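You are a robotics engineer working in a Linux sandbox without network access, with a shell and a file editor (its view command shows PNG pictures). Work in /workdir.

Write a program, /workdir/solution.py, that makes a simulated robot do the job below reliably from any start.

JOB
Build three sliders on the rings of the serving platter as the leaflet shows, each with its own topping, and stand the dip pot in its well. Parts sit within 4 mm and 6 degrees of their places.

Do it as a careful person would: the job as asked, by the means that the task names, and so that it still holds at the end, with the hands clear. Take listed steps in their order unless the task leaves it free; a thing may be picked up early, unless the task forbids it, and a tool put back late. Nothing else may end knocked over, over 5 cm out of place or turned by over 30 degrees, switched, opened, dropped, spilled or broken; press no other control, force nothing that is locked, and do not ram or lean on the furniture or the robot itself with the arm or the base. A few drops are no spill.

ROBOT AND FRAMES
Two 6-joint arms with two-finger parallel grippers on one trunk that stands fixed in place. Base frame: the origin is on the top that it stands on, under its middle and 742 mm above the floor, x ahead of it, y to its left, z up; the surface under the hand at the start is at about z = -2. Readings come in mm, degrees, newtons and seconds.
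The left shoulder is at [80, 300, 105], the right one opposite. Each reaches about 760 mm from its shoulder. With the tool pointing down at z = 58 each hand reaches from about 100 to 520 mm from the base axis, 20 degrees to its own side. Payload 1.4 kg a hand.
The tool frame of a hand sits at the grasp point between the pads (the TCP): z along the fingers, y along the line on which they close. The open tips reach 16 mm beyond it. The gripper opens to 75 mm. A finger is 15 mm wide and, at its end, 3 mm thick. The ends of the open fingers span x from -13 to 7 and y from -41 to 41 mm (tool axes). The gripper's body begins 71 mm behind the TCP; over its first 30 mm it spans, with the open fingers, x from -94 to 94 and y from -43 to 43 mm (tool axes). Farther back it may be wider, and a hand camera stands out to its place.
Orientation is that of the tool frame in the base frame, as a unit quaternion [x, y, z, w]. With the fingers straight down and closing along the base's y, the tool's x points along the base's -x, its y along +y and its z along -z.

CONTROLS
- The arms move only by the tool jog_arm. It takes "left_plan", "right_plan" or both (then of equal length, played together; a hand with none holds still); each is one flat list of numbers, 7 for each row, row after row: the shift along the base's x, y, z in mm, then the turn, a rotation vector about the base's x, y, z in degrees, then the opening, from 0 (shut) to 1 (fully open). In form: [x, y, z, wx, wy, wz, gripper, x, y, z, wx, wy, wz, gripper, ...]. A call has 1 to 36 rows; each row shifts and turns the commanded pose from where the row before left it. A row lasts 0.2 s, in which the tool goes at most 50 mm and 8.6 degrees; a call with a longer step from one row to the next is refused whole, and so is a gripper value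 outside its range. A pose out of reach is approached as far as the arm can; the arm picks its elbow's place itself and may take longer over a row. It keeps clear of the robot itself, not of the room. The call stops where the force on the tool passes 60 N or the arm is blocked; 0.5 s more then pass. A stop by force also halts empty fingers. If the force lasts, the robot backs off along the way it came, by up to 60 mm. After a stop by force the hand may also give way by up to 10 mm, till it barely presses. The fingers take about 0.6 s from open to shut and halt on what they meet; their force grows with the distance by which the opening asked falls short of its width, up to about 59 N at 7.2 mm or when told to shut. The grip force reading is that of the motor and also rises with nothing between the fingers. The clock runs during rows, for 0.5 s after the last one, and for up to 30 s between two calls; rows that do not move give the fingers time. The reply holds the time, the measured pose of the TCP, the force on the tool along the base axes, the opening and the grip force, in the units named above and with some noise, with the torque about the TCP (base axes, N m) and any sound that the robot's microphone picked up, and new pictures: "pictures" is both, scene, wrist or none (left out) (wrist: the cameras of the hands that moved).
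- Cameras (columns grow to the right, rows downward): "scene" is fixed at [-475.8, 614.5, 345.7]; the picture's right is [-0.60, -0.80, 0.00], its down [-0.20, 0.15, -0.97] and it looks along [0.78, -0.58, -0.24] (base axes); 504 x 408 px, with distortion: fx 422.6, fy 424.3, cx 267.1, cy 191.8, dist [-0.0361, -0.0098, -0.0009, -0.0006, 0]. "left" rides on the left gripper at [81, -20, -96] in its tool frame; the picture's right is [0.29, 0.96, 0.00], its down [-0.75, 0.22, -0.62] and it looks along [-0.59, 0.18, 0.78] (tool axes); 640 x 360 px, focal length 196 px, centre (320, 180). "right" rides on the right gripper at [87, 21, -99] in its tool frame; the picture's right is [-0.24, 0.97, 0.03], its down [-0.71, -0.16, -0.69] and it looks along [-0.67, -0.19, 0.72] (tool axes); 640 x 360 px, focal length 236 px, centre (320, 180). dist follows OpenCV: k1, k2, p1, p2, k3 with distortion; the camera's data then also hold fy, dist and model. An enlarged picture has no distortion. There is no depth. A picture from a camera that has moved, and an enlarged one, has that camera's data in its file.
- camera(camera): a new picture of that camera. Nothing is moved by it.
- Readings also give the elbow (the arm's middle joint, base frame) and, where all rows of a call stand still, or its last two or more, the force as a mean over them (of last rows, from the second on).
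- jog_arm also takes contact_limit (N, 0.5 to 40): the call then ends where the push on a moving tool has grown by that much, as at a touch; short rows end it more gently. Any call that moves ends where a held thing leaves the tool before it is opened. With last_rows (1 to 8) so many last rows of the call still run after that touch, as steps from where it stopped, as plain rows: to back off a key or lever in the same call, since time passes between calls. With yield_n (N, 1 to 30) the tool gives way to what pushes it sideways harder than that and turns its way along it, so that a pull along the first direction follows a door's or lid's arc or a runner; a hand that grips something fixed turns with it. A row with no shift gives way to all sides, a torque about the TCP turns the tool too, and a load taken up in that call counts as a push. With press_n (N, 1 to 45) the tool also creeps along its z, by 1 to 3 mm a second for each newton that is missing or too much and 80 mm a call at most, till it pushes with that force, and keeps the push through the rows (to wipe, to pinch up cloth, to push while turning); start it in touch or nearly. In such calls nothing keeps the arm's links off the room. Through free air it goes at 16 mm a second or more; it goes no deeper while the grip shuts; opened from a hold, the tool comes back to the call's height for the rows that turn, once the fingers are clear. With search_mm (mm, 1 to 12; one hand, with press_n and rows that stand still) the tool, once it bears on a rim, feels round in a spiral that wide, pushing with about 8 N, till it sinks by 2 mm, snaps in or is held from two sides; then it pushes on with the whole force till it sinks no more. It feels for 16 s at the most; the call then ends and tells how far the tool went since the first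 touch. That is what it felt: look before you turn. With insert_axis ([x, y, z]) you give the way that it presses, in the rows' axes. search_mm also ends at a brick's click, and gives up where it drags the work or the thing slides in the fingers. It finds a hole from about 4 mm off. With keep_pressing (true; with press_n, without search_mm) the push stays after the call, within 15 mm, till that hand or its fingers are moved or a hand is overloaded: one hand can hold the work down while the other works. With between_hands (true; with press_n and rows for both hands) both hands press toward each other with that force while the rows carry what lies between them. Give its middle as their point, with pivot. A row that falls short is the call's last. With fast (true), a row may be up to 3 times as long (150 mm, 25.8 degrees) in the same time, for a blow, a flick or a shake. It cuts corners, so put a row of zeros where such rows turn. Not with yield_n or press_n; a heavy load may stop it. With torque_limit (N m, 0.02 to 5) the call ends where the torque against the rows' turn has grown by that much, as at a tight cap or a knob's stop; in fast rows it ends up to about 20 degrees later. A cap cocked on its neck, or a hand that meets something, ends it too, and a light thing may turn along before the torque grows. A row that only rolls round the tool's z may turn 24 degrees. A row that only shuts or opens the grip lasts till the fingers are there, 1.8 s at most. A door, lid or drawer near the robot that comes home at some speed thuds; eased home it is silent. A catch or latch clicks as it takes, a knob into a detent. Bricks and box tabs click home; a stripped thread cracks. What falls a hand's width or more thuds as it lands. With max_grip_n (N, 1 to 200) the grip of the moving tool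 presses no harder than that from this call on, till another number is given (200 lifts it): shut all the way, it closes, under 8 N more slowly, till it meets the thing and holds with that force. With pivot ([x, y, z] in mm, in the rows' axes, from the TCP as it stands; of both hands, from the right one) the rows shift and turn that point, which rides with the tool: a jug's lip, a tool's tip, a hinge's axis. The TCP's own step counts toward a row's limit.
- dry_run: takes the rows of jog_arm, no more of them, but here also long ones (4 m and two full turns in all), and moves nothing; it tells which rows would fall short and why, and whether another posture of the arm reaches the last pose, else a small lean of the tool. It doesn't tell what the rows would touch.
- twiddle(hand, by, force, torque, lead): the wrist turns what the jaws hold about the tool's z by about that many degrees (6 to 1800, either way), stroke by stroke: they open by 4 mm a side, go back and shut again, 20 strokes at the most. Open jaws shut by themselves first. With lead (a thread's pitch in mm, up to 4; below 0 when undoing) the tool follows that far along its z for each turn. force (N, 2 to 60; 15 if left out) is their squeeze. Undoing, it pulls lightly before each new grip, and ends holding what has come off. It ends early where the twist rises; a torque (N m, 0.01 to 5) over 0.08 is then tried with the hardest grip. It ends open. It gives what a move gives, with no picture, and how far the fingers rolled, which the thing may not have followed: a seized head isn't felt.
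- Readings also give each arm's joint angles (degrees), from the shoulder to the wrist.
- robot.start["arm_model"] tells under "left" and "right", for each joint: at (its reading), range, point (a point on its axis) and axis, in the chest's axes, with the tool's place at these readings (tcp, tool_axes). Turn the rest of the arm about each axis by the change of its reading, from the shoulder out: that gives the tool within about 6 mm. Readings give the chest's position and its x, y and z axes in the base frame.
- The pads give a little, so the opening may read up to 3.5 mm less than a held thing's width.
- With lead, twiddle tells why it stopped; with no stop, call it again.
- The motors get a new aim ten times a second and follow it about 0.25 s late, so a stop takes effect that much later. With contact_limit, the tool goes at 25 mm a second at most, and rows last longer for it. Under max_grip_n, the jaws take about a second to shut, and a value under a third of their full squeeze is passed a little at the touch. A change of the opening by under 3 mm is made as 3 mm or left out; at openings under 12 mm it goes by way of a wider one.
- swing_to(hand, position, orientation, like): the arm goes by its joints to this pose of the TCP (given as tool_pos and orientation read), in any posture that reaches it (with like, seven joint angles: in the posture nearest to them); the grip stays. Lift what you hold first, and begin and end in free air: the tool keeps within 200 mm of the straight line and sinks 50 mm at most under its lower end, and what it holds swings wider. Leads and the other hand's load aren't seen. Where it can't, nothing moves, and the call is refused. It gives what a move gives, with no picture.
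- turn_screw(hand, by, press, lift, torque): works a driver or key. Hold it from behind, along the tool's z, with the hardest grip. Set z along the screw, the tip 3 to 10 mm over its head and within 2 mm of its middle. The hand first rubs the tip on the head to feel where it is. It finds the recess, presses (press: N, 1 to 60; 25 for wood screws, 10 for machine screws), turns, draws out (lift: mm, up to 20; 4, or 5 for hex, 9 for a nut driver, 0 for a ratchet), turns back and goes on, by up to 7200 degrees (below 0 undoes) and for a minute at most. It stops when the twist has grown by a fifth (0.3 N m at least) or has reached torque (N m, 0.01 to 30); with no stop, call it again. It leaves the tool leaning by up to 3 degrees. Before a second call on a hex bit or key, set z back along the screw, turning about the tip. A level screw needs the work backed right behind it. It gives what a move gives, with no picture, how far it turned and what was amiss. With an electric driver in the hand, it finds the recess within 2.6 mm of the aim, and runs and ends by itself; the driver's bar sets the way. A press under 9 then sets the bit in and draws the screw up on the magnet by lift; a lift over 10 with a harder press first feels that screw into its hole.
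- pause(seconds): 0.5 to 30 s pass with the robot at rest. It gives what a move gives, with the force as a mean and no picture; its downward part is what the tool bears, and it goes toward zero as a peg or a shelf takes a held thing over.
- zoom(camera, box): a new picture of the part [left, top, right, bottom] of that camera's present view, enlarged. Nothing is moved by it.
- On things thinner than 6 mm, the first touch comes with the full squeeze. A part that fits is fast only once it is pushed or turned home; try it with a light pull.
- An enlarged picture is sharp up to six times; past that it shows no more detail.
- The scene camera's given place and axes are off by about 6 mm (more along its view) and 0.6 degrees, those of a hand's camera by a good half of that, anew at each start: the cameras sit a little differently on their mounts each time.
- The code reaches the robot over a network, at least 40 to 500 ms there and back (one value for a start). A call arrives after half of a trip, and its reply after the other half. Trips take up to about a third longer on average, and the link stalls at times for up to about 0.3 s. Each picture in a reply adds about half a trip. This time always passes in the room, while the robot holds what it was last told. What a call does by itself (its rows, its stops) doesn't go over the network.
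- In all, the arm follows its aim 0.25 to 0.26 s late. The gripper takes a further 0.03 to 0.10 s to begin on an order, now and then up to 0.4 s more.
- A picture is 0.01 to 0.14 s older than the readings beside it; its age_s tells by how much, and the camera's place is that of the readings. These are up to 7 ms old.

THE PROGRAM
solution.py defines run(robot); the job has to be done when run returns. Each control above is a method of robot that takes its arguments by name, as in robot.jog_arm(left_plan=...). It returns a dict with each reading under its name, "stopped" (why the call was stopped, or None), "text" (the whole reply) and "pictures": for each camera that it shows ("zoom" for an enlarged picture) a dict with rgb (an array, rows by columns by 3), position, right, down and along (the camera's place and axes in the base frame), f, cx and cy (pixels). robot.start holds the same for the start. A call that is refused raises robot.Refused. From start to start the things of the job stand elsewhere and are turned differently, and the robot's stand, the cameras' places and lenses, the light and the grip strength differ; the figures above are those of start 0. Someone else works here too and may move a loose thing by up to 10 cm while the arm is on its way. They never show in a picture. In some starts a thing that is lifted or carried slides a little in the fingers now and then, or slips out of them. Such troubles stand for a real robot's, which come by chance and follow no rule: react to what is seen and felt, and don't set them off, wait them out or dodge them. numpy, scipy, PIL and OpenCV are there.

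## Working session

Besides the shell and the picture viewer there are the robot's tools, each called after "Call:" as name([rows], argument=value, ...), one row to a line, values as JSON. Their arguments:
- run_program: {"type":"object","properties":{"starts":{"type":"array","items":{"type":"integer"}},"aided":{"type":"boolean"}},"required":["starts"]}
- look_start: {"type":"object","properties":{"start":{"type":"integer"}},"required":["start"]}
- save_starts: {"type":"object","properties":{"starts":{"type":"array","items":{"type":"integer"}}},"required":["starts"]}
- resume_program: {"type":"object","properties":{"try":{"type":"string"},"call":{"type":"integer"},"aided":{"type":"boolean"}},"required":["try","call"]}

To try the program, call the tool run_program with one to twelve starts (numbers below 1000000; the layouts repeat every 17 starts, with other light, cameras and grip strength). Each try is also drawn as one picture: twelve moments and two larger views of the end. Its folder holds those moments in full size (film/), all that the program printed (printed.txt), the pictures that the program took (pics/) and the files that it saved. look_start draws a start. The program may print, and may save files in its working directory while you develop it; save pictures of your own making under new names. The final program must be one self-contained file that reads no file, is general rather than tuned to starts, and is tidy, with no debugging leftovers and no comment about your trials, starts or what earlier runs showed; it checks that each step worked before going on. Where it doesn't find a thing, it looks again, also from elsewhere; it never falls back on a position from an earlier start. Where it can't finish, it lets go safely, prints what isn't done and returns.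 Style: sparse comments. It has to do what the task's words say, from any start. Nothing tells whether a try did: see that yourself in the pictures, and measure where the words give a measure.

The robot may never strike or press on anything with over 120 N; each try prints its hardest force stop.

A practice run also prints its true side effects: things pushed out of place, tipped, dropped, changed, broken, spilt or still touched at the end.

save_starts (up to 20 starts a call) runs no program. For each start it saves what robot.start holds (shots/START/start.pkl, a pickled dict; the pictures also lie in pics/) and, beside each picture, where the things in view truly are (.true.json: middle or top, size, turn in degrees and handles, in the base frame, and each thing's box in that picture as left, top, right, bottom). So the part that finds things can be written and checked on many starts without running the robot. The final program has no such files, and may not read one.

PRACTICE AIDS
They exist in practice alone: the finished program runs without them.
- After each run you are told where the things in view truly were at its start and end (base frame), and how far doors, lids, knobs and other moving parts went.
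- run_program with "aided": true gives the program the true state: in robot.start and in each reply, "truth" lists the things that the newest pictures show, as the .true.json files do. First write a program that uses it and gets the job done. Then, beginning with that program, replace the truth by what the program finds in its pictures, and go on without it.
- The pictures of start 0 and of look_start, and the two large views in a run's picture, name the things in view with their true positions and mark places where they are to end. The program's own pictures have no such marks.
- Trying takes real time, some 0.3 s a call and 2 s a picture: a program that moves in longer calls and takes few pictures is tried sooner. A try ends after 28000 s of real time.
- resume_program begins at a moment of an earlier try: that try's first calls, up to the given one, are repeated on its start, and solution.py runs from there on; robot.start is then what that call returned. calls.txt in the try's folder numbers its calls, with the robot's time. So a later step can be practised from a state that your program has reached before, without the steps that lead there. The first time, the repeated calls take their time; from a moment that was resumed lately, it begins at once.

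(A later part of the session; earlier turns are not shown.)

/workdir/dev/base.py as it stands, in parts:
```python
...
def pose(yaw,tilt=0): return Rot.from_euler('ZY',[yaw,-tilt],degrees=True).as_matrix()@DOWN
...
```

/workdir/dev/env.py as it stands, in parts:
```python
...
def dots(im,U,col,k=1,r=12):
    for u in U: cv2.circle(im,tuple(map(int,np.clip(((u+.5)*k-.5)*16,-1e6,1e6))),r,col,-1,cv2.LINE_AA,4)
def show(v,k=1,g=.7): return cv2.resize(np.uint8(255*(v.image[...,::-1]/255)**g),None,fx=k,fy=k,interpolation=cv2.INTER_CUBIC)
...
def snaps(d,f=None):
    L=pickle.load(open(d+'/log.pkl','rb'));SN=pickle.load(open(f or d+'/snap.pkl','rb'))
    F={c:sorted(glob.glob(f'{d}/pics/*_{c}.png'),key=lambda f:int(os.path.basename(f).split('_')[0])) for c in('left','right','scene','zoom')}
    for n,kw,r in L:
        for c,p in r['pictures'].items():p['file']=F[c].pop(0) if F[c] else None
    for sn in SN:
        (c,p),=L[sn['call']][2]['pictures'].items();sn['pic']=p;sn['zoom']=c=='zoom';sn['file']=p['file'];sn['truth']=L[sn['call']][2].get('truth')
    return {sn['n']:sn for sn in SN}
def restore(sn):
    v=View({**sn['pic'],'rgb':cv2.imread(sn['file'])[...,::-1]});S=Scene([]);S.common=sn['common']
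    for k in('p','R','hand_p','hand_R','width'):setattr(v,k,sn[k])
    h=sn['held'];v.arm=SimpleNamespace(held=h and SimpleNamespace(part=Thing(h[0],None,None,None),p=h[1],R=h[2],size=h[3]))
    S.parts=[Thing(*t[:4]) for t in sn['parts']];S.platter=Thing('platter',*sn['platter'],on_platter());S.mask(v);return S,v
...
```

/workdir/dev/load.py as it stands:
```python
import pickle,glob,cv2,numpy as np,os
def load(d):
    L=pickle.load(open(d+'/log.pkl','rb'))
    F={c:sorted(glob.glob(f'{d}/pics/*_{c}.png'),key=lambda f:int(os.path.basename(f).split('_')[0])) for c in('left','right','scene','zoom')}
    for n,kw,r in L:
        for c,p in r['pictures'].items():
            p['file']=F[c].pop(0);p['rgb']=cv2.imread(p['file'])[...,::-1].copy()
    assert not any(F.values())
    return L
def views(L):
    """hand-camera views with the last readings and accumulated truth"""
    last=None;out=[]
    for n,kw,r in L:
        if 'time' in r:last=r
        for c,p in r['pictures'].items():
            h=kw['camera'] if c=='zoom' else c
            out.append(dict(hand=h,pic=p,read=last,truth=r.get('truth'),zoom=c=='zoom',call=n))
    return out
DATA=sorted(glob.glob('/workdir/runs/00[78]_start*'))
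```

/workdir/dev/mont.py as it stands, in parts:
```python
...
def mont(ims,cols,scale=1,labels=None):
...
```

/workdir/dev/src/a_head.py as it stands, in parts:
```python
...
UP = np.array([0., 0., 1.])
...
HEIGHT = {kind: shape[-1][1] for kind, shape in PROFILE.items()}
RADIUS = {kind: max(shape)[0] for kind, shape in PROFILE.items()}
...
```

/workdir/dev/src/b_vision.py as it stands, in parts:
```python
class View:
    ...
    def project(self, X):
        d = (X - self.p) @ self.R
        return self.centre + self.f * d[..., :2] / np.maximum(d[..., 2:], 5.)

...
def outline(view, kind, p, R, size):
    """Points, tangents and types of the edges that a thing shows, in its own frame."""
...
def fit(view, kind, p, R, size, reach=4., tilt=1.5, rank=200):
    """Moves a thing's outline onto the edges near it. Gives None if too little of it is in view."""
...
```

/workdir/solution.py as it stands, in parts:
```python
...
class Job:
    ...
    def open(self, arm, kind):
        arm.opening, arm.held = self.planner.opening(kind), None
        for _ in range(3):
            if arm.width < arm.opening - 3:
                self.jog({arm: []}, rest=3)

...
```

View /workdir/runs/019_start0/film.png

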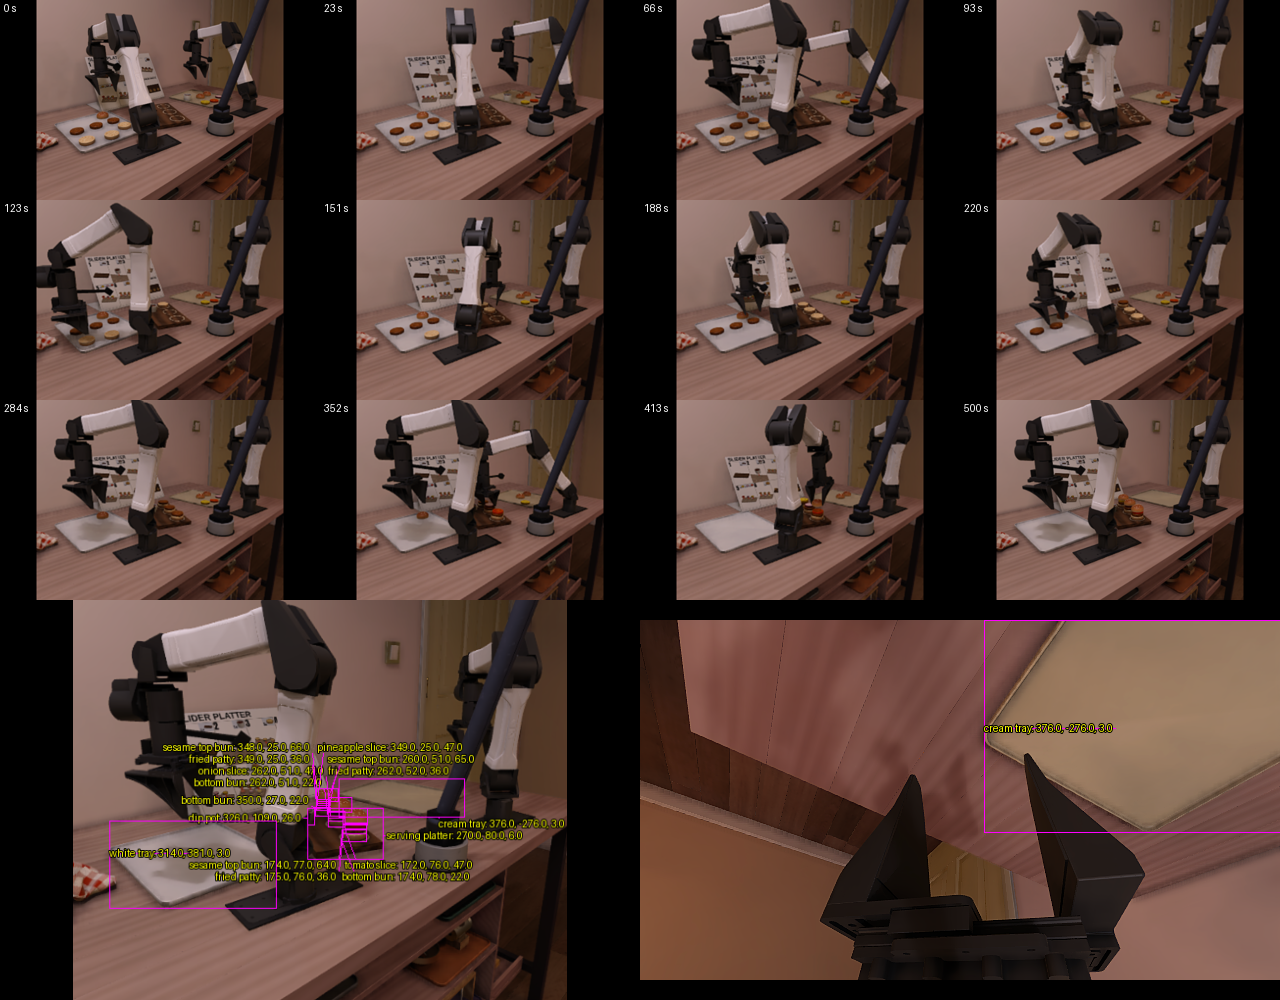

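```bash
cd /workdir && cp solution.py dev/v1_first_complete.py
cat > dev/pl.py <<'E'
# pl.py RUN..: per placement: true error in the hand's frame (x toward camera, y closing) before release, after opening, after rising, at the end
import sys,pickle,numpy as np
NM={'bottom bun':'bottom bun','patty':'fried patty','tomato':'tomato slice','onion':'onion slice','pineapple':'pineapple slice','top bun':'sesame top bun','dip pot':'dip pot'}
def plat(T):
    P=[t for t in T if t['name'].startswith('serv')][0];s=P['size'][0]/300;a=np.radians(P['yaw']);R=np.array([[np.cos(a),-np.sin(a)],[np.sin(a),np.cos(a)]])
    return np.array([[-97,-32],[0,-32],[97,-32],[48.4,44]])*s@R.T+P['centre'][:2],s
if __name__=='__main__':
  for d in sys.argv[1:]:
    L=pickle.load(open(d+'/log.pkl','rb'));SN=pickle.load(open(d+'/snap.pkl','rb'));G,s=plat(L[0][2]['truth']);print(d,'size ratio %.3f'%(SN[-1]['common'][2]/s))
    for i,sn in enumerate(SN[:-1]):
        if sn['held'] and not SN[i+1]['held']:
            kind=sn['held'][0];g=min(G,key=lambda g:np.linalg.norm(g-sn['hand_p'][:2]));y=sn['hand_R'][:2,1];y=y/np.linalg.norm(y);A=np.array([[-y[1],y[0]],y]);out=[]
            for k in (i,i+1,i+2,-1):
                T=[t for t in L[SN[min(k,len(SN)-1)]['call']][2]['truth'] if t['name']==NM[kind]]
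                t=min(T,key=lambda t:np.linalg.norm(t['centre'][:2]-g),default=None)
                out.append('%5.1f %5.1f t%d'%(*(A@(t['centre'][:2]-g)),t['tilt']) if t else '-')
            print('  %3d %-5s %-10s tilt %2.0f'%(sn['n'],sn['arm'],kind,np.degrees(np.arccos(-sn['hand_R'][2,2]))),' | '.join(out))
E
python3 dev/pl.py runs/019_start[123]
```

```text
runs/019_start1 size ratio 1.014
   19 right dip pot    tilt  1   2.5  -0.1 t1 |  -1.7  -0.6 t0 |  -1.7  -0.6 t0 |  -1.7  -0.6 t0
   31 right bottom bun tilt  2   2.4  -0.6 t1 |   2.4  -0.6 t0 |   2.4  -0.6 t0 |   2.4  -0.6 t0
   43 left  bottom bun tilt  1  -1.3   1.1 t1 |   0.5  -0.2 t0 |   0.5  -0.2 t0 |   0.5  -0.2 t0
   55 left  bottom bun tilt  1   6.4  -0.1 t1 |   2.3  -0.7 t0 |   2.3  -0.7 t0 |   2.3  -0.7 t0
   67 left  patty      tilt  9  -1.3  -0.0 t0 |   0.1  -0.3 t0 |   0.1  -0.3 t0 |   0.1  -0.3 t0
   79 left  patty      tilt  1   1.0  -1.0 t1 |   0.1  -1.5 t0 |   0.1  -1.5 t0 |   0.1  -1.5 t0
   91 left  patty      tilt  1   3.2  -0.3 t1 |   0.1  -0.5 t0 |   0.1  -0.5 t0 |   0.1  -0.5 t0
  103 left  tomato     tilt  2   4.2   0.1 t0 |   3.6  -1.2 t0 |   3.6  -1.2 t0 |   3.6  -1.2 t0
  115 right onion      tilt  1   3.0  -0.1 t1 |   1.2   0.9 t0 |   1.2   0.9 t0 |   1.2   0.9 t0
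  127 right pineapple  tilt  2   1.7  -1.3 t2 |  -0.4  -0.5 t0 |  -0.4  -0.5 t0 |  -0.4  -0.5 t0
  139 right top bun    tilt  1   1.7   2.1 t1 |  -0.8   0.7 t0 |  -0.8   0.7 t0 |  -0.8   0.7 t0
  151 left  top bun    tilt  8   5.0  -0.0 t3 |  -0.3  -0.6 t0 |  -0.3  -0.6 t0 |  -0.3  -0.6 t0
  163 right top bun    tilt  1   4.5  -1.4 t1 |   1.7  -1.3 t0 |   1.7  -1.3 t0 |   1.7  -1.3 t0
runs/019_start2 size ratio 1.009
   19 right dip pot    tilt  0   1.8  -1.1 t1 |  -1.1  -1.8 t0 |  -1.1  -1.8 t0 |  -1.1  -1.8 t0
   31 right bottom bun tilt  1   3.6  -0.2 t0 |   4.6  -0.1 t0 |   4.6  -0.1 t0 |   4.6  -0.1 t0
   43 right bottom bun tilt  0   2.8   2.6 t0 |   0.8   2.3 t0 |   0.8   2.3 t0 |   0.8   2.3 t0
   55 left  bottom bun tilt 19   6.1   0.9 t1 |   7.0  -0.9 t0 |   7.0  -0.9 t0 |   7.4  -1.7 t0
   67 right patty      tilt  9   6.8  -3.1 t1 |   3.6  -0.2 t0 |   3.6  -0.2 t0 |   3.6  -0.2 t0
   79 left  patty      tilt 19   4.7  -3.1 t1 |   0.3  -0.8 t0 |   0.3  -0.8 t0 |   0.3  -0.8 t0
   91 left  patty      tilt 26   5.0  -1.5 t1 |   2.2  -1.1 t0 |   2.2  -1.1 t0 |   2.2  -1.1 t0
  103 right tomato     tilt 20   5.4   0.8 t0 |   4.1   1.2 t0 |   4.1   1.2 t0 |   4.1   1.2 t0
  115 right onion      tilt  0  -0.9  -0.7 t0 |   1.7   0.8 t0 |   1.7   0.8 t0 |   1.7   0.8 t0
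  127 right pineapple  tilt  2   7.7  -2.0 t1 |   1.6  -0.3 t0 |   1.6  -0.3 t0 |   1.6  -0.3 t0
  139 right top bun    tilt  2   6.6   1.0 t2 |   2.7  -1.2 t0 |   2.7  -1.2 t0 |   2.7  -1.2 t0
  151 right top bun    tilt 10   0.9   2.9 t0 |   3.2   0.8 t0 |   3.2   0.8 t0 |   3.2   0.8 t0
  163 left  top bun    tilt 28   2.5  -0.9 t0 |   3.4  -0.4 t0 |   3.4  -0.4 t0 |   3.4  -0.4 t0
runs/019_start3 size ratio 1.008
   19 right dip pot    tilt 10   1.7   0.3 t0 |  -0.5   0.2 t0 |  -0.5   0.2 t0 |  -0.5   0.2 t0
   31 right bottom bun tilt 10   5.4  -2.7 t0 |   3.4  -0.7 t0 |   3.4  -0.7 t0 |   3.4  -0.7 t0
   43 right bottom bun tilt 10   3.8   0.2 t0 |   3.8   0.2 t0 |   3.8   0.2 t0 |   3.8   0.2 t0
   55 right bottom bun tilt  0   0.8   1.1 t0 |   3.0   0.5 t0 |   3.0   0.5 t0 |   3.0   0.5 t0
   67 right patty      tilt 10   1.4  -0.7 t0 |   1.4  -0.7 t0 |   1.4  -0.7 t0 |   1.4  -0.7 t0
   79 right patty      tilt 28   1.2  -1.6 t0 |  -0.3   0.1 t0 |  -0.3   0.1 t0 |  -0.3   0.1 t0
   91 left  patty      tilt 19   5.0   0.0 t1 |  -0.6   0.7 t0 |  -0.6   0.7 t0 |  -0.6   0.7 t0
  103 right pineapple  tilt  1   1.5  -0.4 t1 |  -1.0   1.7 t0 |  -1.0   1.7 t0 |  -1.0   1.7 t0
  111 right onion      tilt  1 -246.4 -239.8 t0 | -246.4 -239.8 t0 | -246.4 -239.8 t0 |  94.3  29.7 t0
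  122 right onion      tilt  0   2.2  -1.3 t0 |   1.9  -0.3 t0 |   1.9  -0.3 t0 |   1.9  -0.3 t0
  134 right tomato     tilt 28   5.4  -0.7 t0 |   4.4  -0.7 t0 |   4.4  -0.7 t0 |   4.4  -0.7 t0
  146 right top bun    tilt 10   2.3   0.2 t1 |   4.5   0.4 t0 |   4.5   0.4 t0 |   4.5   0.4 t0
  158 right top bun    tilt  9   1.0   5.7 t17 |   8.6   1.9 t0 |   8.6   1.9 t0 |   8.6   1.9 t0
  170 left  top bun    tilt 28  49.9  50.3 t1 |  50.0  48.9 t0 |  50.0  48.9 t0 | -84.5  11.6 t0
  182 right top bun    tilt  1   0.4  -1.7 t1 |   0.4  -0.7 t0 |   0.4  -0.7 t0 |   0.4  -0.7 t0
```

```bash
cd /workdir && cat > dev/hl.sh <<'E'
grep -E "PLAN|width|held|shifted|moved|found" $1/out.txt | sed 's/; the commanded pose.*//; s/stopped in row.*left the tool/LEFT/; s/ turn .*//' | cut -c1-120 | awk '/PLAN|==/{printf "\n"} {printf "%s |", $0}' | sed 's/  */ /g; s/width [a-z ]*/w/g; s/held //g'
E
sh dev/hl.sh runs/019_start2; sh dev/hl.sh runs/019_start3 | grep -E "bun|tomato|onion"
```

```text
PLAN dip pot 3 right [ 365.9 -585.2 -0.6] tilt 0 | w-1.3 11.7 | w-1.3 11.5 | [-1. 0.3 32.8] [-0. -0. -0.1] | [-1. 0.3 32.9] raw [ 0. 0. -0.] [-0.1 0. -0.1] [1.0, 0.99] 49.3 | [-1. 0.4 32.8] raw [-0.1 -0. 0.1] [ 0.3 0. -0. ] [1.0, 1.0] 49.3 | [-1. 0.4 32.8] raw [-0.1 -0.1 0.1] [ 0.3 -0. 0.1] [1.0, 1.0] 49.3 |
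PLAN bottom bun 2 right [ 255.9 -492.3 -0.5] tilt 0 | w-6.6 1.3 | w-6.9 1.2 | [-3.9 -0.2 19.3] [-0.2 -0.1 3. ] | [-3.8 -0.1 19.4] raw [-0.2 -0. 0.4] [ 0.2 -0.3 -1.2] [1.0, 1.0] 49.6 | [-3.8 -0.2 19.4] raw [-0.4 -0.2 0.6] [ 0.6 -0.5 -1.7] [0.94, 0.94] 49.6 | [-3.8 -0.1 19.4] raw [-0.1 -0.1 0.3] [ 0.7 -0.3 -2.4] [0.97, 0.98] 49.6 |
PLAN bottom bun 0 right [250.8 46.9 -0.7] tilt 0 | w-6.5 1.5 | w-6.5 1.5 | [-2.8 -0.2 19. ] [-0.7 -0.2 3.7] | [-2.8 -0.2 19. ] raw [-0.5 -0. 0.6] [-0.4 -0.7 -1.3] [1.0, 1.0] 50.2 | [-2.8 -0.3 19. ] raw [-0.8 -0.2 0.9] [ 0.1 -1. -2. ] [1.0, 1.0] 50.2 | [-2.8 -0.3 19. ] raw [-0.7 -0.3 0.9] [ 0.2 -1. -2.6] [0.98, 0.95] 50.2 |
PLAN bottom bun 1 left [283.9 202.4 -0.4] tilt 20 | w-4.6 0.8 | w-9.6 2.5 | [-2.5 0.6 22.9] [-0.4 0.5 3.9] | [-2.7 0.6 22.7] raw [ 1.5 -0.2 -2.4] [-0.3 2.5 -0.4] [1.0, 1.0] 47.4 | [-2.7 0.8 22.6] raw [ 1.8 -0.1 -2.7] [ 0.4 2.4 -1.2] [1.0, 1.0] 47.4 | [-2.5 0.6 22.9] raw [ 0.3 -0.1 -0.4] [-0. -0.2 -0.6] [0.99, 0.96] 47.4 |
PLAN patty 2 right [370.4 52. -2.6] tilt 10 | w0.6 6.4 | w0.6 5.7 | [-0.5 0.4 19.1] [ 0.6 0.1 -0.7] | [-0.4 0.2 19.1] raw [ 0.4 -0. -0.6] [-0.5 0.2 0.1] [1.0, 1.0] 54.2 | [-0.7 0.2 18.7] raw [ 1.4 0.3 -2.8] [-0.7 -0.4 0.2] [0.95, 0.95] 54.2 | [-0.7 0.1 18.7] raw [ 1.8 0.5 -3.3] [-2. -0.3 0.4] [1.0, 0.93] 54.2 |
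PLAN patty 1 left [365.7 219.1 -1.7] tilt 20 | w-0.3 6.1 | w-0.3 5.3 | [ 2.2 0. 21.2] [ 0.4 -0.1 -0.9] | [ 2.2 0. 21.2] raw [ 0.7 -0.1 -0.9] [-0.3 0.8 0. ] [1.0, 1.0] 53.3 | [ 2.2 0.1 21.1] raw [ 1.5 -0.1 -2.2] [-0.4 1. -0. ] [0.98, 0.97] 53.3 | [ 2. 0.1 21. ] raw [ 1.4 -0.1 -2.3] [-1. 1.1 0.2] [1.0, 1.0] 53.3 |
PLAN patty 0 left [368.5 135. -1.2] tilt 28 | w0.5 5.7 | w0.5 6.0 | [ 2.7 -0. 18.9] [ 0.5 -0.2 -1.8] | [ 2.7 -0.3 19. ] raw [ 0.5 -0.3 -0.6] [ 0.2 0.2 -0.1] [0.98, 1.0] 53.9 | [ 3.3 -0.1 19.2] raw [ 1.2 -0.1 -0.6] [-0.3 0.4 0.1] [0.98, 0.98] 53.6 | [ 3.2 -0.2 19.1] raw [ 1.4 -0.3 -0.9] [-0.1 0.6 0. ] [0.86, 0.86] 53.6 |
PLAN tomato 0 right [279. 130. -1.9] tilt 20 | w-5.9 2.3 | w-5.9 2.6 | [-0.3 -0.5 21.1] [ 0.5 -0. 3.1] | [-0.2 -0.6 21.2] raw [ 0.3 -0. -0.2] [-0.2 0.2 0. ] [0.89, 0.85] 44.6 | [-0.1 -0.8 21.1] raw [ 0.9 -0.1 -1. ] [-0.9 0. 0.3] [0.86, 0.86] 44.6 | [-0.1 -0.8 21.2] raw [ 1. -0.1 -1.2] [-1. 0.3 0.5] [0.9, 0.88] 44.6 |
PLAN onion 1 right [ 284.5 -582.6 -1.7] tilt 0 | w-0.5 3.5 | w-0.5 4.0 | [-0.5 0.3 18.8] [-1.6 -0.3 1.8] | [-0.5 0.3 18.9] raw [ 0.1 -0. 0. ] [0.1 0.3 0.1] [1.0, 1.0] 48.4 | [-0.5 0.4 18.9] raw [-0.6 -0.1 1. ] [ 0.3 -0.2 0. ] [1.0, 0.99] 48.0 | [-0.5 0.3 18.9] raw [-0.4 -0.1 0.8] [ 0.3 0. -0. ] [0.99, 1.0] 48.0 |
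PLAN pineapple 2 right [ 279.8 -416.1 -1.3] tilt 0 | w-0.8 6.3 | w-0.8 7.1 | [-2.6 -0. 17.3] [-0.8 -0.2 1.6] | [-2.6 0.2 17.3] raw [ 0.4 0.2 -0.4] [ 0.7 0.9 -0.1] [1.0, 0.99] 53.0 | [-2.4 0.1 17.4] raw [ 0.6 0.2 -0.5] [ 0.7 -0.5 -0.1] [0.96, 0.83] 53.0 | [-2.4 0.4 17.4] raw [ 0.8 0.4 -0.8] [ 1.2 -0.3 -0.1] [0.87, 0.82] 53.0 |
PLAN top bun 2 right [ 364. -422.4 -1.4] tilt 0 | w-6.0 1.2 | w-6.0 1.3 | [-3.1 -0.6 17.6] [-0.3 -0.1 3.4] | [-2.9 -0.8 17.6] raw [ 0.2 0.4 -0.4] [-1.9 -0.8 -0.6] [0.96, 0.98] 50.8 | [-0.6 0.4 16.7] raw [ 2.2 1.7 -1.1] [-4.5 -2.5 -1.4] [0.93, 0.92] 50.8 | [-1.1 0.8 17. ] raw [ 1.8 2. -0.8] [-5.8 -3.4 -1.6] [0.95, 0.93] 50.8 |
PLAN top bun 0 right [ 379.3 -521.2 -1.8] tilt 10 | w-7.8 1.4 | w-7.8 1.8 | shifted top bun [ 0.3 -0.2 -4.8] 153.45818633623193 | [-4.7 -2.2 21.7] [ 0.3 -0. 5. ] | [-4. -1.1 20. ] raw [ 2.3 1.7 -3.7] [-1.5 1.4 -0.7] [0.94, 0.95] 49.0 | [ 0.7 -0.3 16.3] raw [ 5.2 2.4 -6.2] [-1.8 -3.1 -0.1] [0.95, 0.98] 49.0 | [ 0.3 -0.3 16.6] raw [ 4.7 2.3 -5.7] [-1.7 -4.8 0.2] [0.95, 0.98] 49.0 |
PLAN top bun 1 left [457.7 56.9 -1.8] tilt 28 | w-8.8 2.0 | w-8.8 1.7 | [ 1.4 0.4 19.5] [0.1 0.1 0.5] | [ 1.3 0.2 19.5] raw [-0.2 -0.2 -0.1] [-0.3 -0.6 -0. ] [1.0, 1.0] 48.0 | [ 2.3 0.2 19.5] raw [ 1.7 -0.3 -1.2] [ 0.2 -0.2 -0. ] [1.0, 1.0] 48.0 | [ 2.3 0.2 19.5] raw [ 1.9 -0.4 -1.4] [0.3 0.1 0. ] [1.0, 1.0] 48.0 |PLAN bottom bun 0 right [274.2 95.8 3.2] tilt 10 | w-5.0 1.4 | w-5.0 1.4 | shifted bottom bun [-0.2 0.5 -4.1] 149.94502295215014 | [-3.2 -0.7 22.3] [-0.4 0.3 5.2] | [-3.2 -0.7 22.3] raw [-0. -0. 0.1] [-0.2 0. -0.1] [0.95, 0.93] 54.7 | [-3.1 -0.7 22.4] raw [ 0.4 -0. -0.4] [ 0.2 0.1 -0.4] [1.0, 1.0] 54.7 | [-3.1 -0.8 22.4] raw [ 0.6 -0.1 -0.7] [ 0.4 0.2 -0.6] [1.0, 1.0] 54.7 |
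PLAN bottom bun 1 right [ 273.9 -546.8 4.5] tilt 10 | w-4.3 0.9 | w-4.3 1.0 | [-3.6 -0.4 21.4] [-0.7 -0. 5.2] | [-3.6 -0.3 21.4] raw [-0.2 0.2 0.3] [-0.7 -0.2 -0.3] [0.97, 0.97] 55.1 | [-3.5 -0.3 21.5] raw [0.1 0.1 0.1] [-0.5 0.1 -0.6] [1.0, 1.0] 55.1 | [-3.5 -0.4 21.5] raw [ 0.2 0.1 -0. ] [-0.3 0.2 -0.9] [1.0, 1.0] 55.1 |
PLAN bottom bun 2 right [306.5 19. 3.9] tilt 0 | w-7.7 17.1 | w-10.2 5.5 | [-5.4 -0.5 18.4] [-1.7 0.1 4.9] | [-5.3 -0.5 18.4] raw [-0.4 -0. 0.4] [ 0.1 -0.5 -1. ] [1.0, 1.0] 49.3 | [-5.2 -0.5 18.5] raw [ 0.2 -0. -0.1] [ 0.1 -0.2 -1.1] [1.0, 1.0] 49.3 | [-5.3 -0.5 18.5] raw [ 0.1 -0. -0. ] [ 0.3 -0.1 -0.9] [1.0, 1.0] 49.3 |
PLAN onion 1 right [ 275.2 -622.8 3.3] tilt 0 | w-1.4 2.5 | w-1.4 1.8 | [-3.1 0. 17.8] [-0.9 -0.1 1.5] | !! LEFT | part not seen 33.8 | found onion [ 276.4 -634.6 -5.1] [-0. 0. 1.] |
PLAN onion 1 right [ 276.4 -634.6 -5.1] tilt 0 | w-1.3 3.9 | w-1.3 4.0 | [-1.8 0.1 16.9] [-1. -0.1 1.4] | [-1.8 0.1 16.9] raw [ 0.2 0. -0.2] [ 0.1 0.1 -0.1] [1.0, 1.0] 50.4 | [-2. 0.1 16.7] raw [-0.3 -0. 0. ] [ 0.3 0.2 -0.1] [1.0, 1.0] 50.4 | [-2.1 0.2 16.7] raw [-0.8 -0. 0.5] [ 0.5 -0.1 -0.1] [1.0, 1.0] 50.4 |
PLAN tomato 0 right [287.7 175.9 3. ] tilt 28 | w-9.8 4.6 | w-10.2 3.4 | [ 1.5 -0.3 19.6] [0.1 0.1 2.6] | [ 1.7 -0.6 19.7] raw [ 0.3 -0.2 -0.2] [-0.5 -0.5 0.9] [0.99, 0.97] 43.2 | [ 1.8 -0.6 19.8] raw [ 0.1 -0.3 0.3] [-0.5 -1. 1.3] [0.91, 0.92] 43.2 | [ 1.9 -0.7 19.8] raw [ 0.6 -0.2 -0.3] [-0.4 -0.9 1.9] [0.91, 0.91] 43.2 |
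PLAN top bun 2 right [ 360.2 -613.2 2.6] tilt 10 | w-7.9 3.2 | w-7.9 3.0 | shifted top bun [-0.1 0.5 -5.1] 148.70842177056528 | [-4.9 -0.8 19.5] [ 0.7 -0. 5.8] | [-4.9 -0.8 19.6] raw [-0.1 -0. 0.1] [ 0. -0.5 0.3] [0.88, 0.89] 52.2 | [-3.9 0. 15.8] raw [ 1. 1.1 -4.6] [-0.9 -3.3 0. ] [0.96, 0.91] 52.2 | [-4.8 -0.3 17.1] raw [ 1. 1.1 -4.5] [-2.6 -4.7 -0.5] [0.98, 0.98] 52.2 |
PLAN top bun 1 right [ 383.3 -542. 3. ] tilt 10 | w-6.4 1.7 | w-6.4 1.9 | [-0.4 0.2 19.6] [-0.3 -0.1 1.7] | [-0.2 0.1 19.7] raw [-1. -0.2 1. ] [ 0.3 -2.5 0. ] [0.98, 0.95] 53.6 | [-7. 0.2 35.5] raw [-6.7 0.1 15.8] [-10. -15.1 -5.9] [0.75, 0.95] 47.9 | [-6.4 0.4 35.1] raw [-6.1 0.3 15.3] [ -9.7 -13.2 -6.3] [0.97, 0.98] 47.9 |
PLAN top bun 0 left [473.9 66.1 3.1] tilt 28 | w-6.4 1.7 | w-6.4 1.1 | [ 3.2 0.1 18.8] [-0.8 0.2 0.8] | [ 3.1 -0.1 18.8] raw [-0.7 -0.1 0.6] [-0.3 -0.5 -0.1] [1.0, 1.0] 53.6 | [ 3.5 -0.3 19.1] raw [ 0.3 -0.7 0.2] [ 1.1 -0. -0.4] [1.0, 0.84] 53.6 | [ 3.6 -0.1 19.1] raw [ 0.5 -0.6 0.2] [ 1.1 0.3 -0.3] [0.93, 0.88] 53.6 |
PLAN top bun 0 right [296.4 -93. 18.2] tilt 0 | w-4.9 1.4 | w-4.9 1.1 | [-3.7 0.1 17.6] [-0.8 -0.1 2.4] | [-3.4 -0.2 17.8] raw [-0.6 -0.2 0.6] [-0.6 -2.3 0.1] [0.96, 0.94] 55.1 | [-3.4 -0.1 18. ] raw [-1. -0.1 1. ] [-0.9 -3.5 -0.1] [0.96, 1.0] 55.1 | [-3.5 -0.1 18.1] raw [-1.2 -0.1 1.2] [-1.1 -4.3 -0.3] [0.98, 1.0] 55.1 |
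```

```bash
cd /workdir && export OMP_NUM_THREADS=1 OPENBLAS_NUM_THREADS=1 && cat > dev/t19.py <<'E'
from env import *
ims=[]
for d in sys.argv[1:]:
  SN=snaps(d)
  for n in sorted(SN):
    if n+1 in SN and SN[n+1]['held'] and not SN[n]['held'] and SN[n+1]['held'][0] in('bottom bun','tomato','top bun'):
        kind=SN[n+1]['held'][0];S0,v0=restore(SN[n-1]);S,v=restore(SN[n])
        t=min([t for t in S0.parts if t.kind==kind],key=lambda t:norm(t.p-v0.hand_p))
        f0=fit(v0,kind,t.p,t.R,S.size,4.,.5);size=S.size*norm(t.p-v0.p)/norm(f0.p-v0.p)
        y=v.hand_R[:,1]*[1,1,0];y/=norm(y);B=np.column_stack([np.cross(UP,y),y,UP])
        def A(k):return B@np.diag(k)@B.T
        f=max([fit(v,kind,t.p,A([1,k,1]),size,3.,1.) for k in np.arange(.76,1.01,.02)],key=lambda f:f.evidence)
        Q=f.points[f.on_edge]
        def res(x):
            p,R=t.p+B[:,:2]@x[:2],A(1+x[2:]/50);P,T,_=outline(v,kind,p,R,size);X=p+size*P@R.T;U=v.project(X);N=(v.project(X+T@R.T)-v.project(X-T@R.T))[:,::-1]*[1,-1];N/=norm(N,axis=1)[:,None]
            j=norm(Q[:,None]-U[None],axis=2).argmin(1);res.U=U;return ((Q-U[j])*N[j]).sum(1)
        x0=np.r_[((f.p-v.p)*(t.p[2]-v.p[2])/(f.p[2]-v.p[2])+v.p-t.p)@B[:,:2],0,-5,0]
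        r=least_squares(res,x0,diff_step=None,x_scale=1,jac='3-point',loss='soft_l1');D=2*RADIUS[kind]*size
        print(n,kind[:3],'deficit %.1f'%(v.width-D),'shift',r.x[:2],'dD x,y',r.x[2:4]/50*D,'dH %.1f'%(r.x[4]/50*HEIGHT[kind]),'rms %.2f'%r.fun.std(),'size/S %.3f'%(size/S.size))
        im=show(v);res(r.x);dots(im,res.U,(0,255,0));ims.append(im[50:330,170:470])
cv2.imwrite('dev/m1.png',mont(ims[:15],5,1))
E
python3 dev/t19.py runs/019_start[231]
```

```text
26 bot deficit -3.6 shift [-1.83 -1.73] dD x,y [ 3.23 -0.41] dH -3.3 rms 0.41 size/S 0.989
38 bot deficit -7.3 shift [-2.65 -1.35] dD x,y [ 3.05 -4.66] dH -3.1 rms 0.82 size/S 0.988
50 bot deficit -2.7 shift [-2.74  0.32] dD x,y [ 3.83 -0.93] dH -3.1 rms 0.93 size/S 0.983
98 tom deficit -7.0 shift [ 0.7  -1.54] dD x,y [-1.59 -7.69] dH 2.3 rms 1.00 size/S 0.977
134 top deficit -6.1 shift [-1.79  0.12] dD x,y [ 5.67 -4.22] dH -5.1 rms 1.49 size/S 0.986
146 top deficit -3.9 shift [0.93 0.37] dD x,y [-0.29 -3.2 ] dH 0.5 rms 1.47 size/S 1.003
158 top deficit -7.0 shift [-1.37 -0.2 ] dD x,y [ 3.06 -4.57] dH -2.8 rms 1.47 size/S 0.993
26 bot deficit -6.7 shift [-2.08 -0.44] dD x,y [ 3.34 -3.31] dH -3.4 rms 0.77 size/S 0.996
38 bot deficit -6.6 shift [-3.11  0.36] dD x,y [ 2.99 -4.84] dH -3.1 rms 0.68 size/S 1.001
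50 bot deficit -9.1 shift [-0.23 -0.45] dD x,y [-0.   -8.65] dH 0.1 rms 0.69 size/S 0.990
98 tom deficit -5.7 shift [ 0.1  -0.06] dD x,y [ 0.01 -5.41] dH 0.7 rms 0.75 size/S 0.996
134 top deficit -5.2 shift [-2.19 -2.32] dD x,y [ 0.88 -3.32] dH -2.3 rms 1.00 size/S 0.987
146 top deficit -7.7 shift [-4.08 -0.04] dD x,y [ 3.66 -4.23] dH -5.1 rms 1.21 size/S 1.000
158 top deficit -8.8 shift [0.21 1.02] dD x,y [-1.88 -8.03] dH 0.6 rms 1.12 size/S 1.000
26 bot deficit -4.7 shift [-2.66  1.09] dD x,y [ 3.98 -3.27] dH -2.7 rms 0.50 size/S 0.995
38 bot deficit -3.5 shift [-2.79  0.09] dD x,y [ 3.75 -1.9 ] dH -2.6 rms 0.61 size/S 0.987
50 bot deficit -9.5 shift [-2.99 -0.22] dD x,y [ 3.73 -7.9 ] dH -3.3 rms 0.62 size/S 0.988
129 tom deficit -9.8 shift [ 1.76 -1.  ] dD x,y [  0.15 -10.07] dH 0.1 rms 0.84 size/S 0.991
141 top deficit -7.6 shift [-4.85  0.21] dD x,y [ 8.76 -5.04] dH -5.3 rms 1.24 size/S 0.995
153 top deficit -6.2 shift [4.97 1.13] dD x,y [-9.58 -7.84] dH 5.4 rms 1.11 size/S 0.996
165 top deficit -6.1 shift [-1.71 -0.06] dD x,y [ 1.26 -4.55] dH 0.4 rms 0.76 size/S 0.994
177 top deficit -4.5 shift [-1.   -0.43] dD x,y [ 1.73 -3.78] dH -1.0 rms 0.96 size/S 0.992
```

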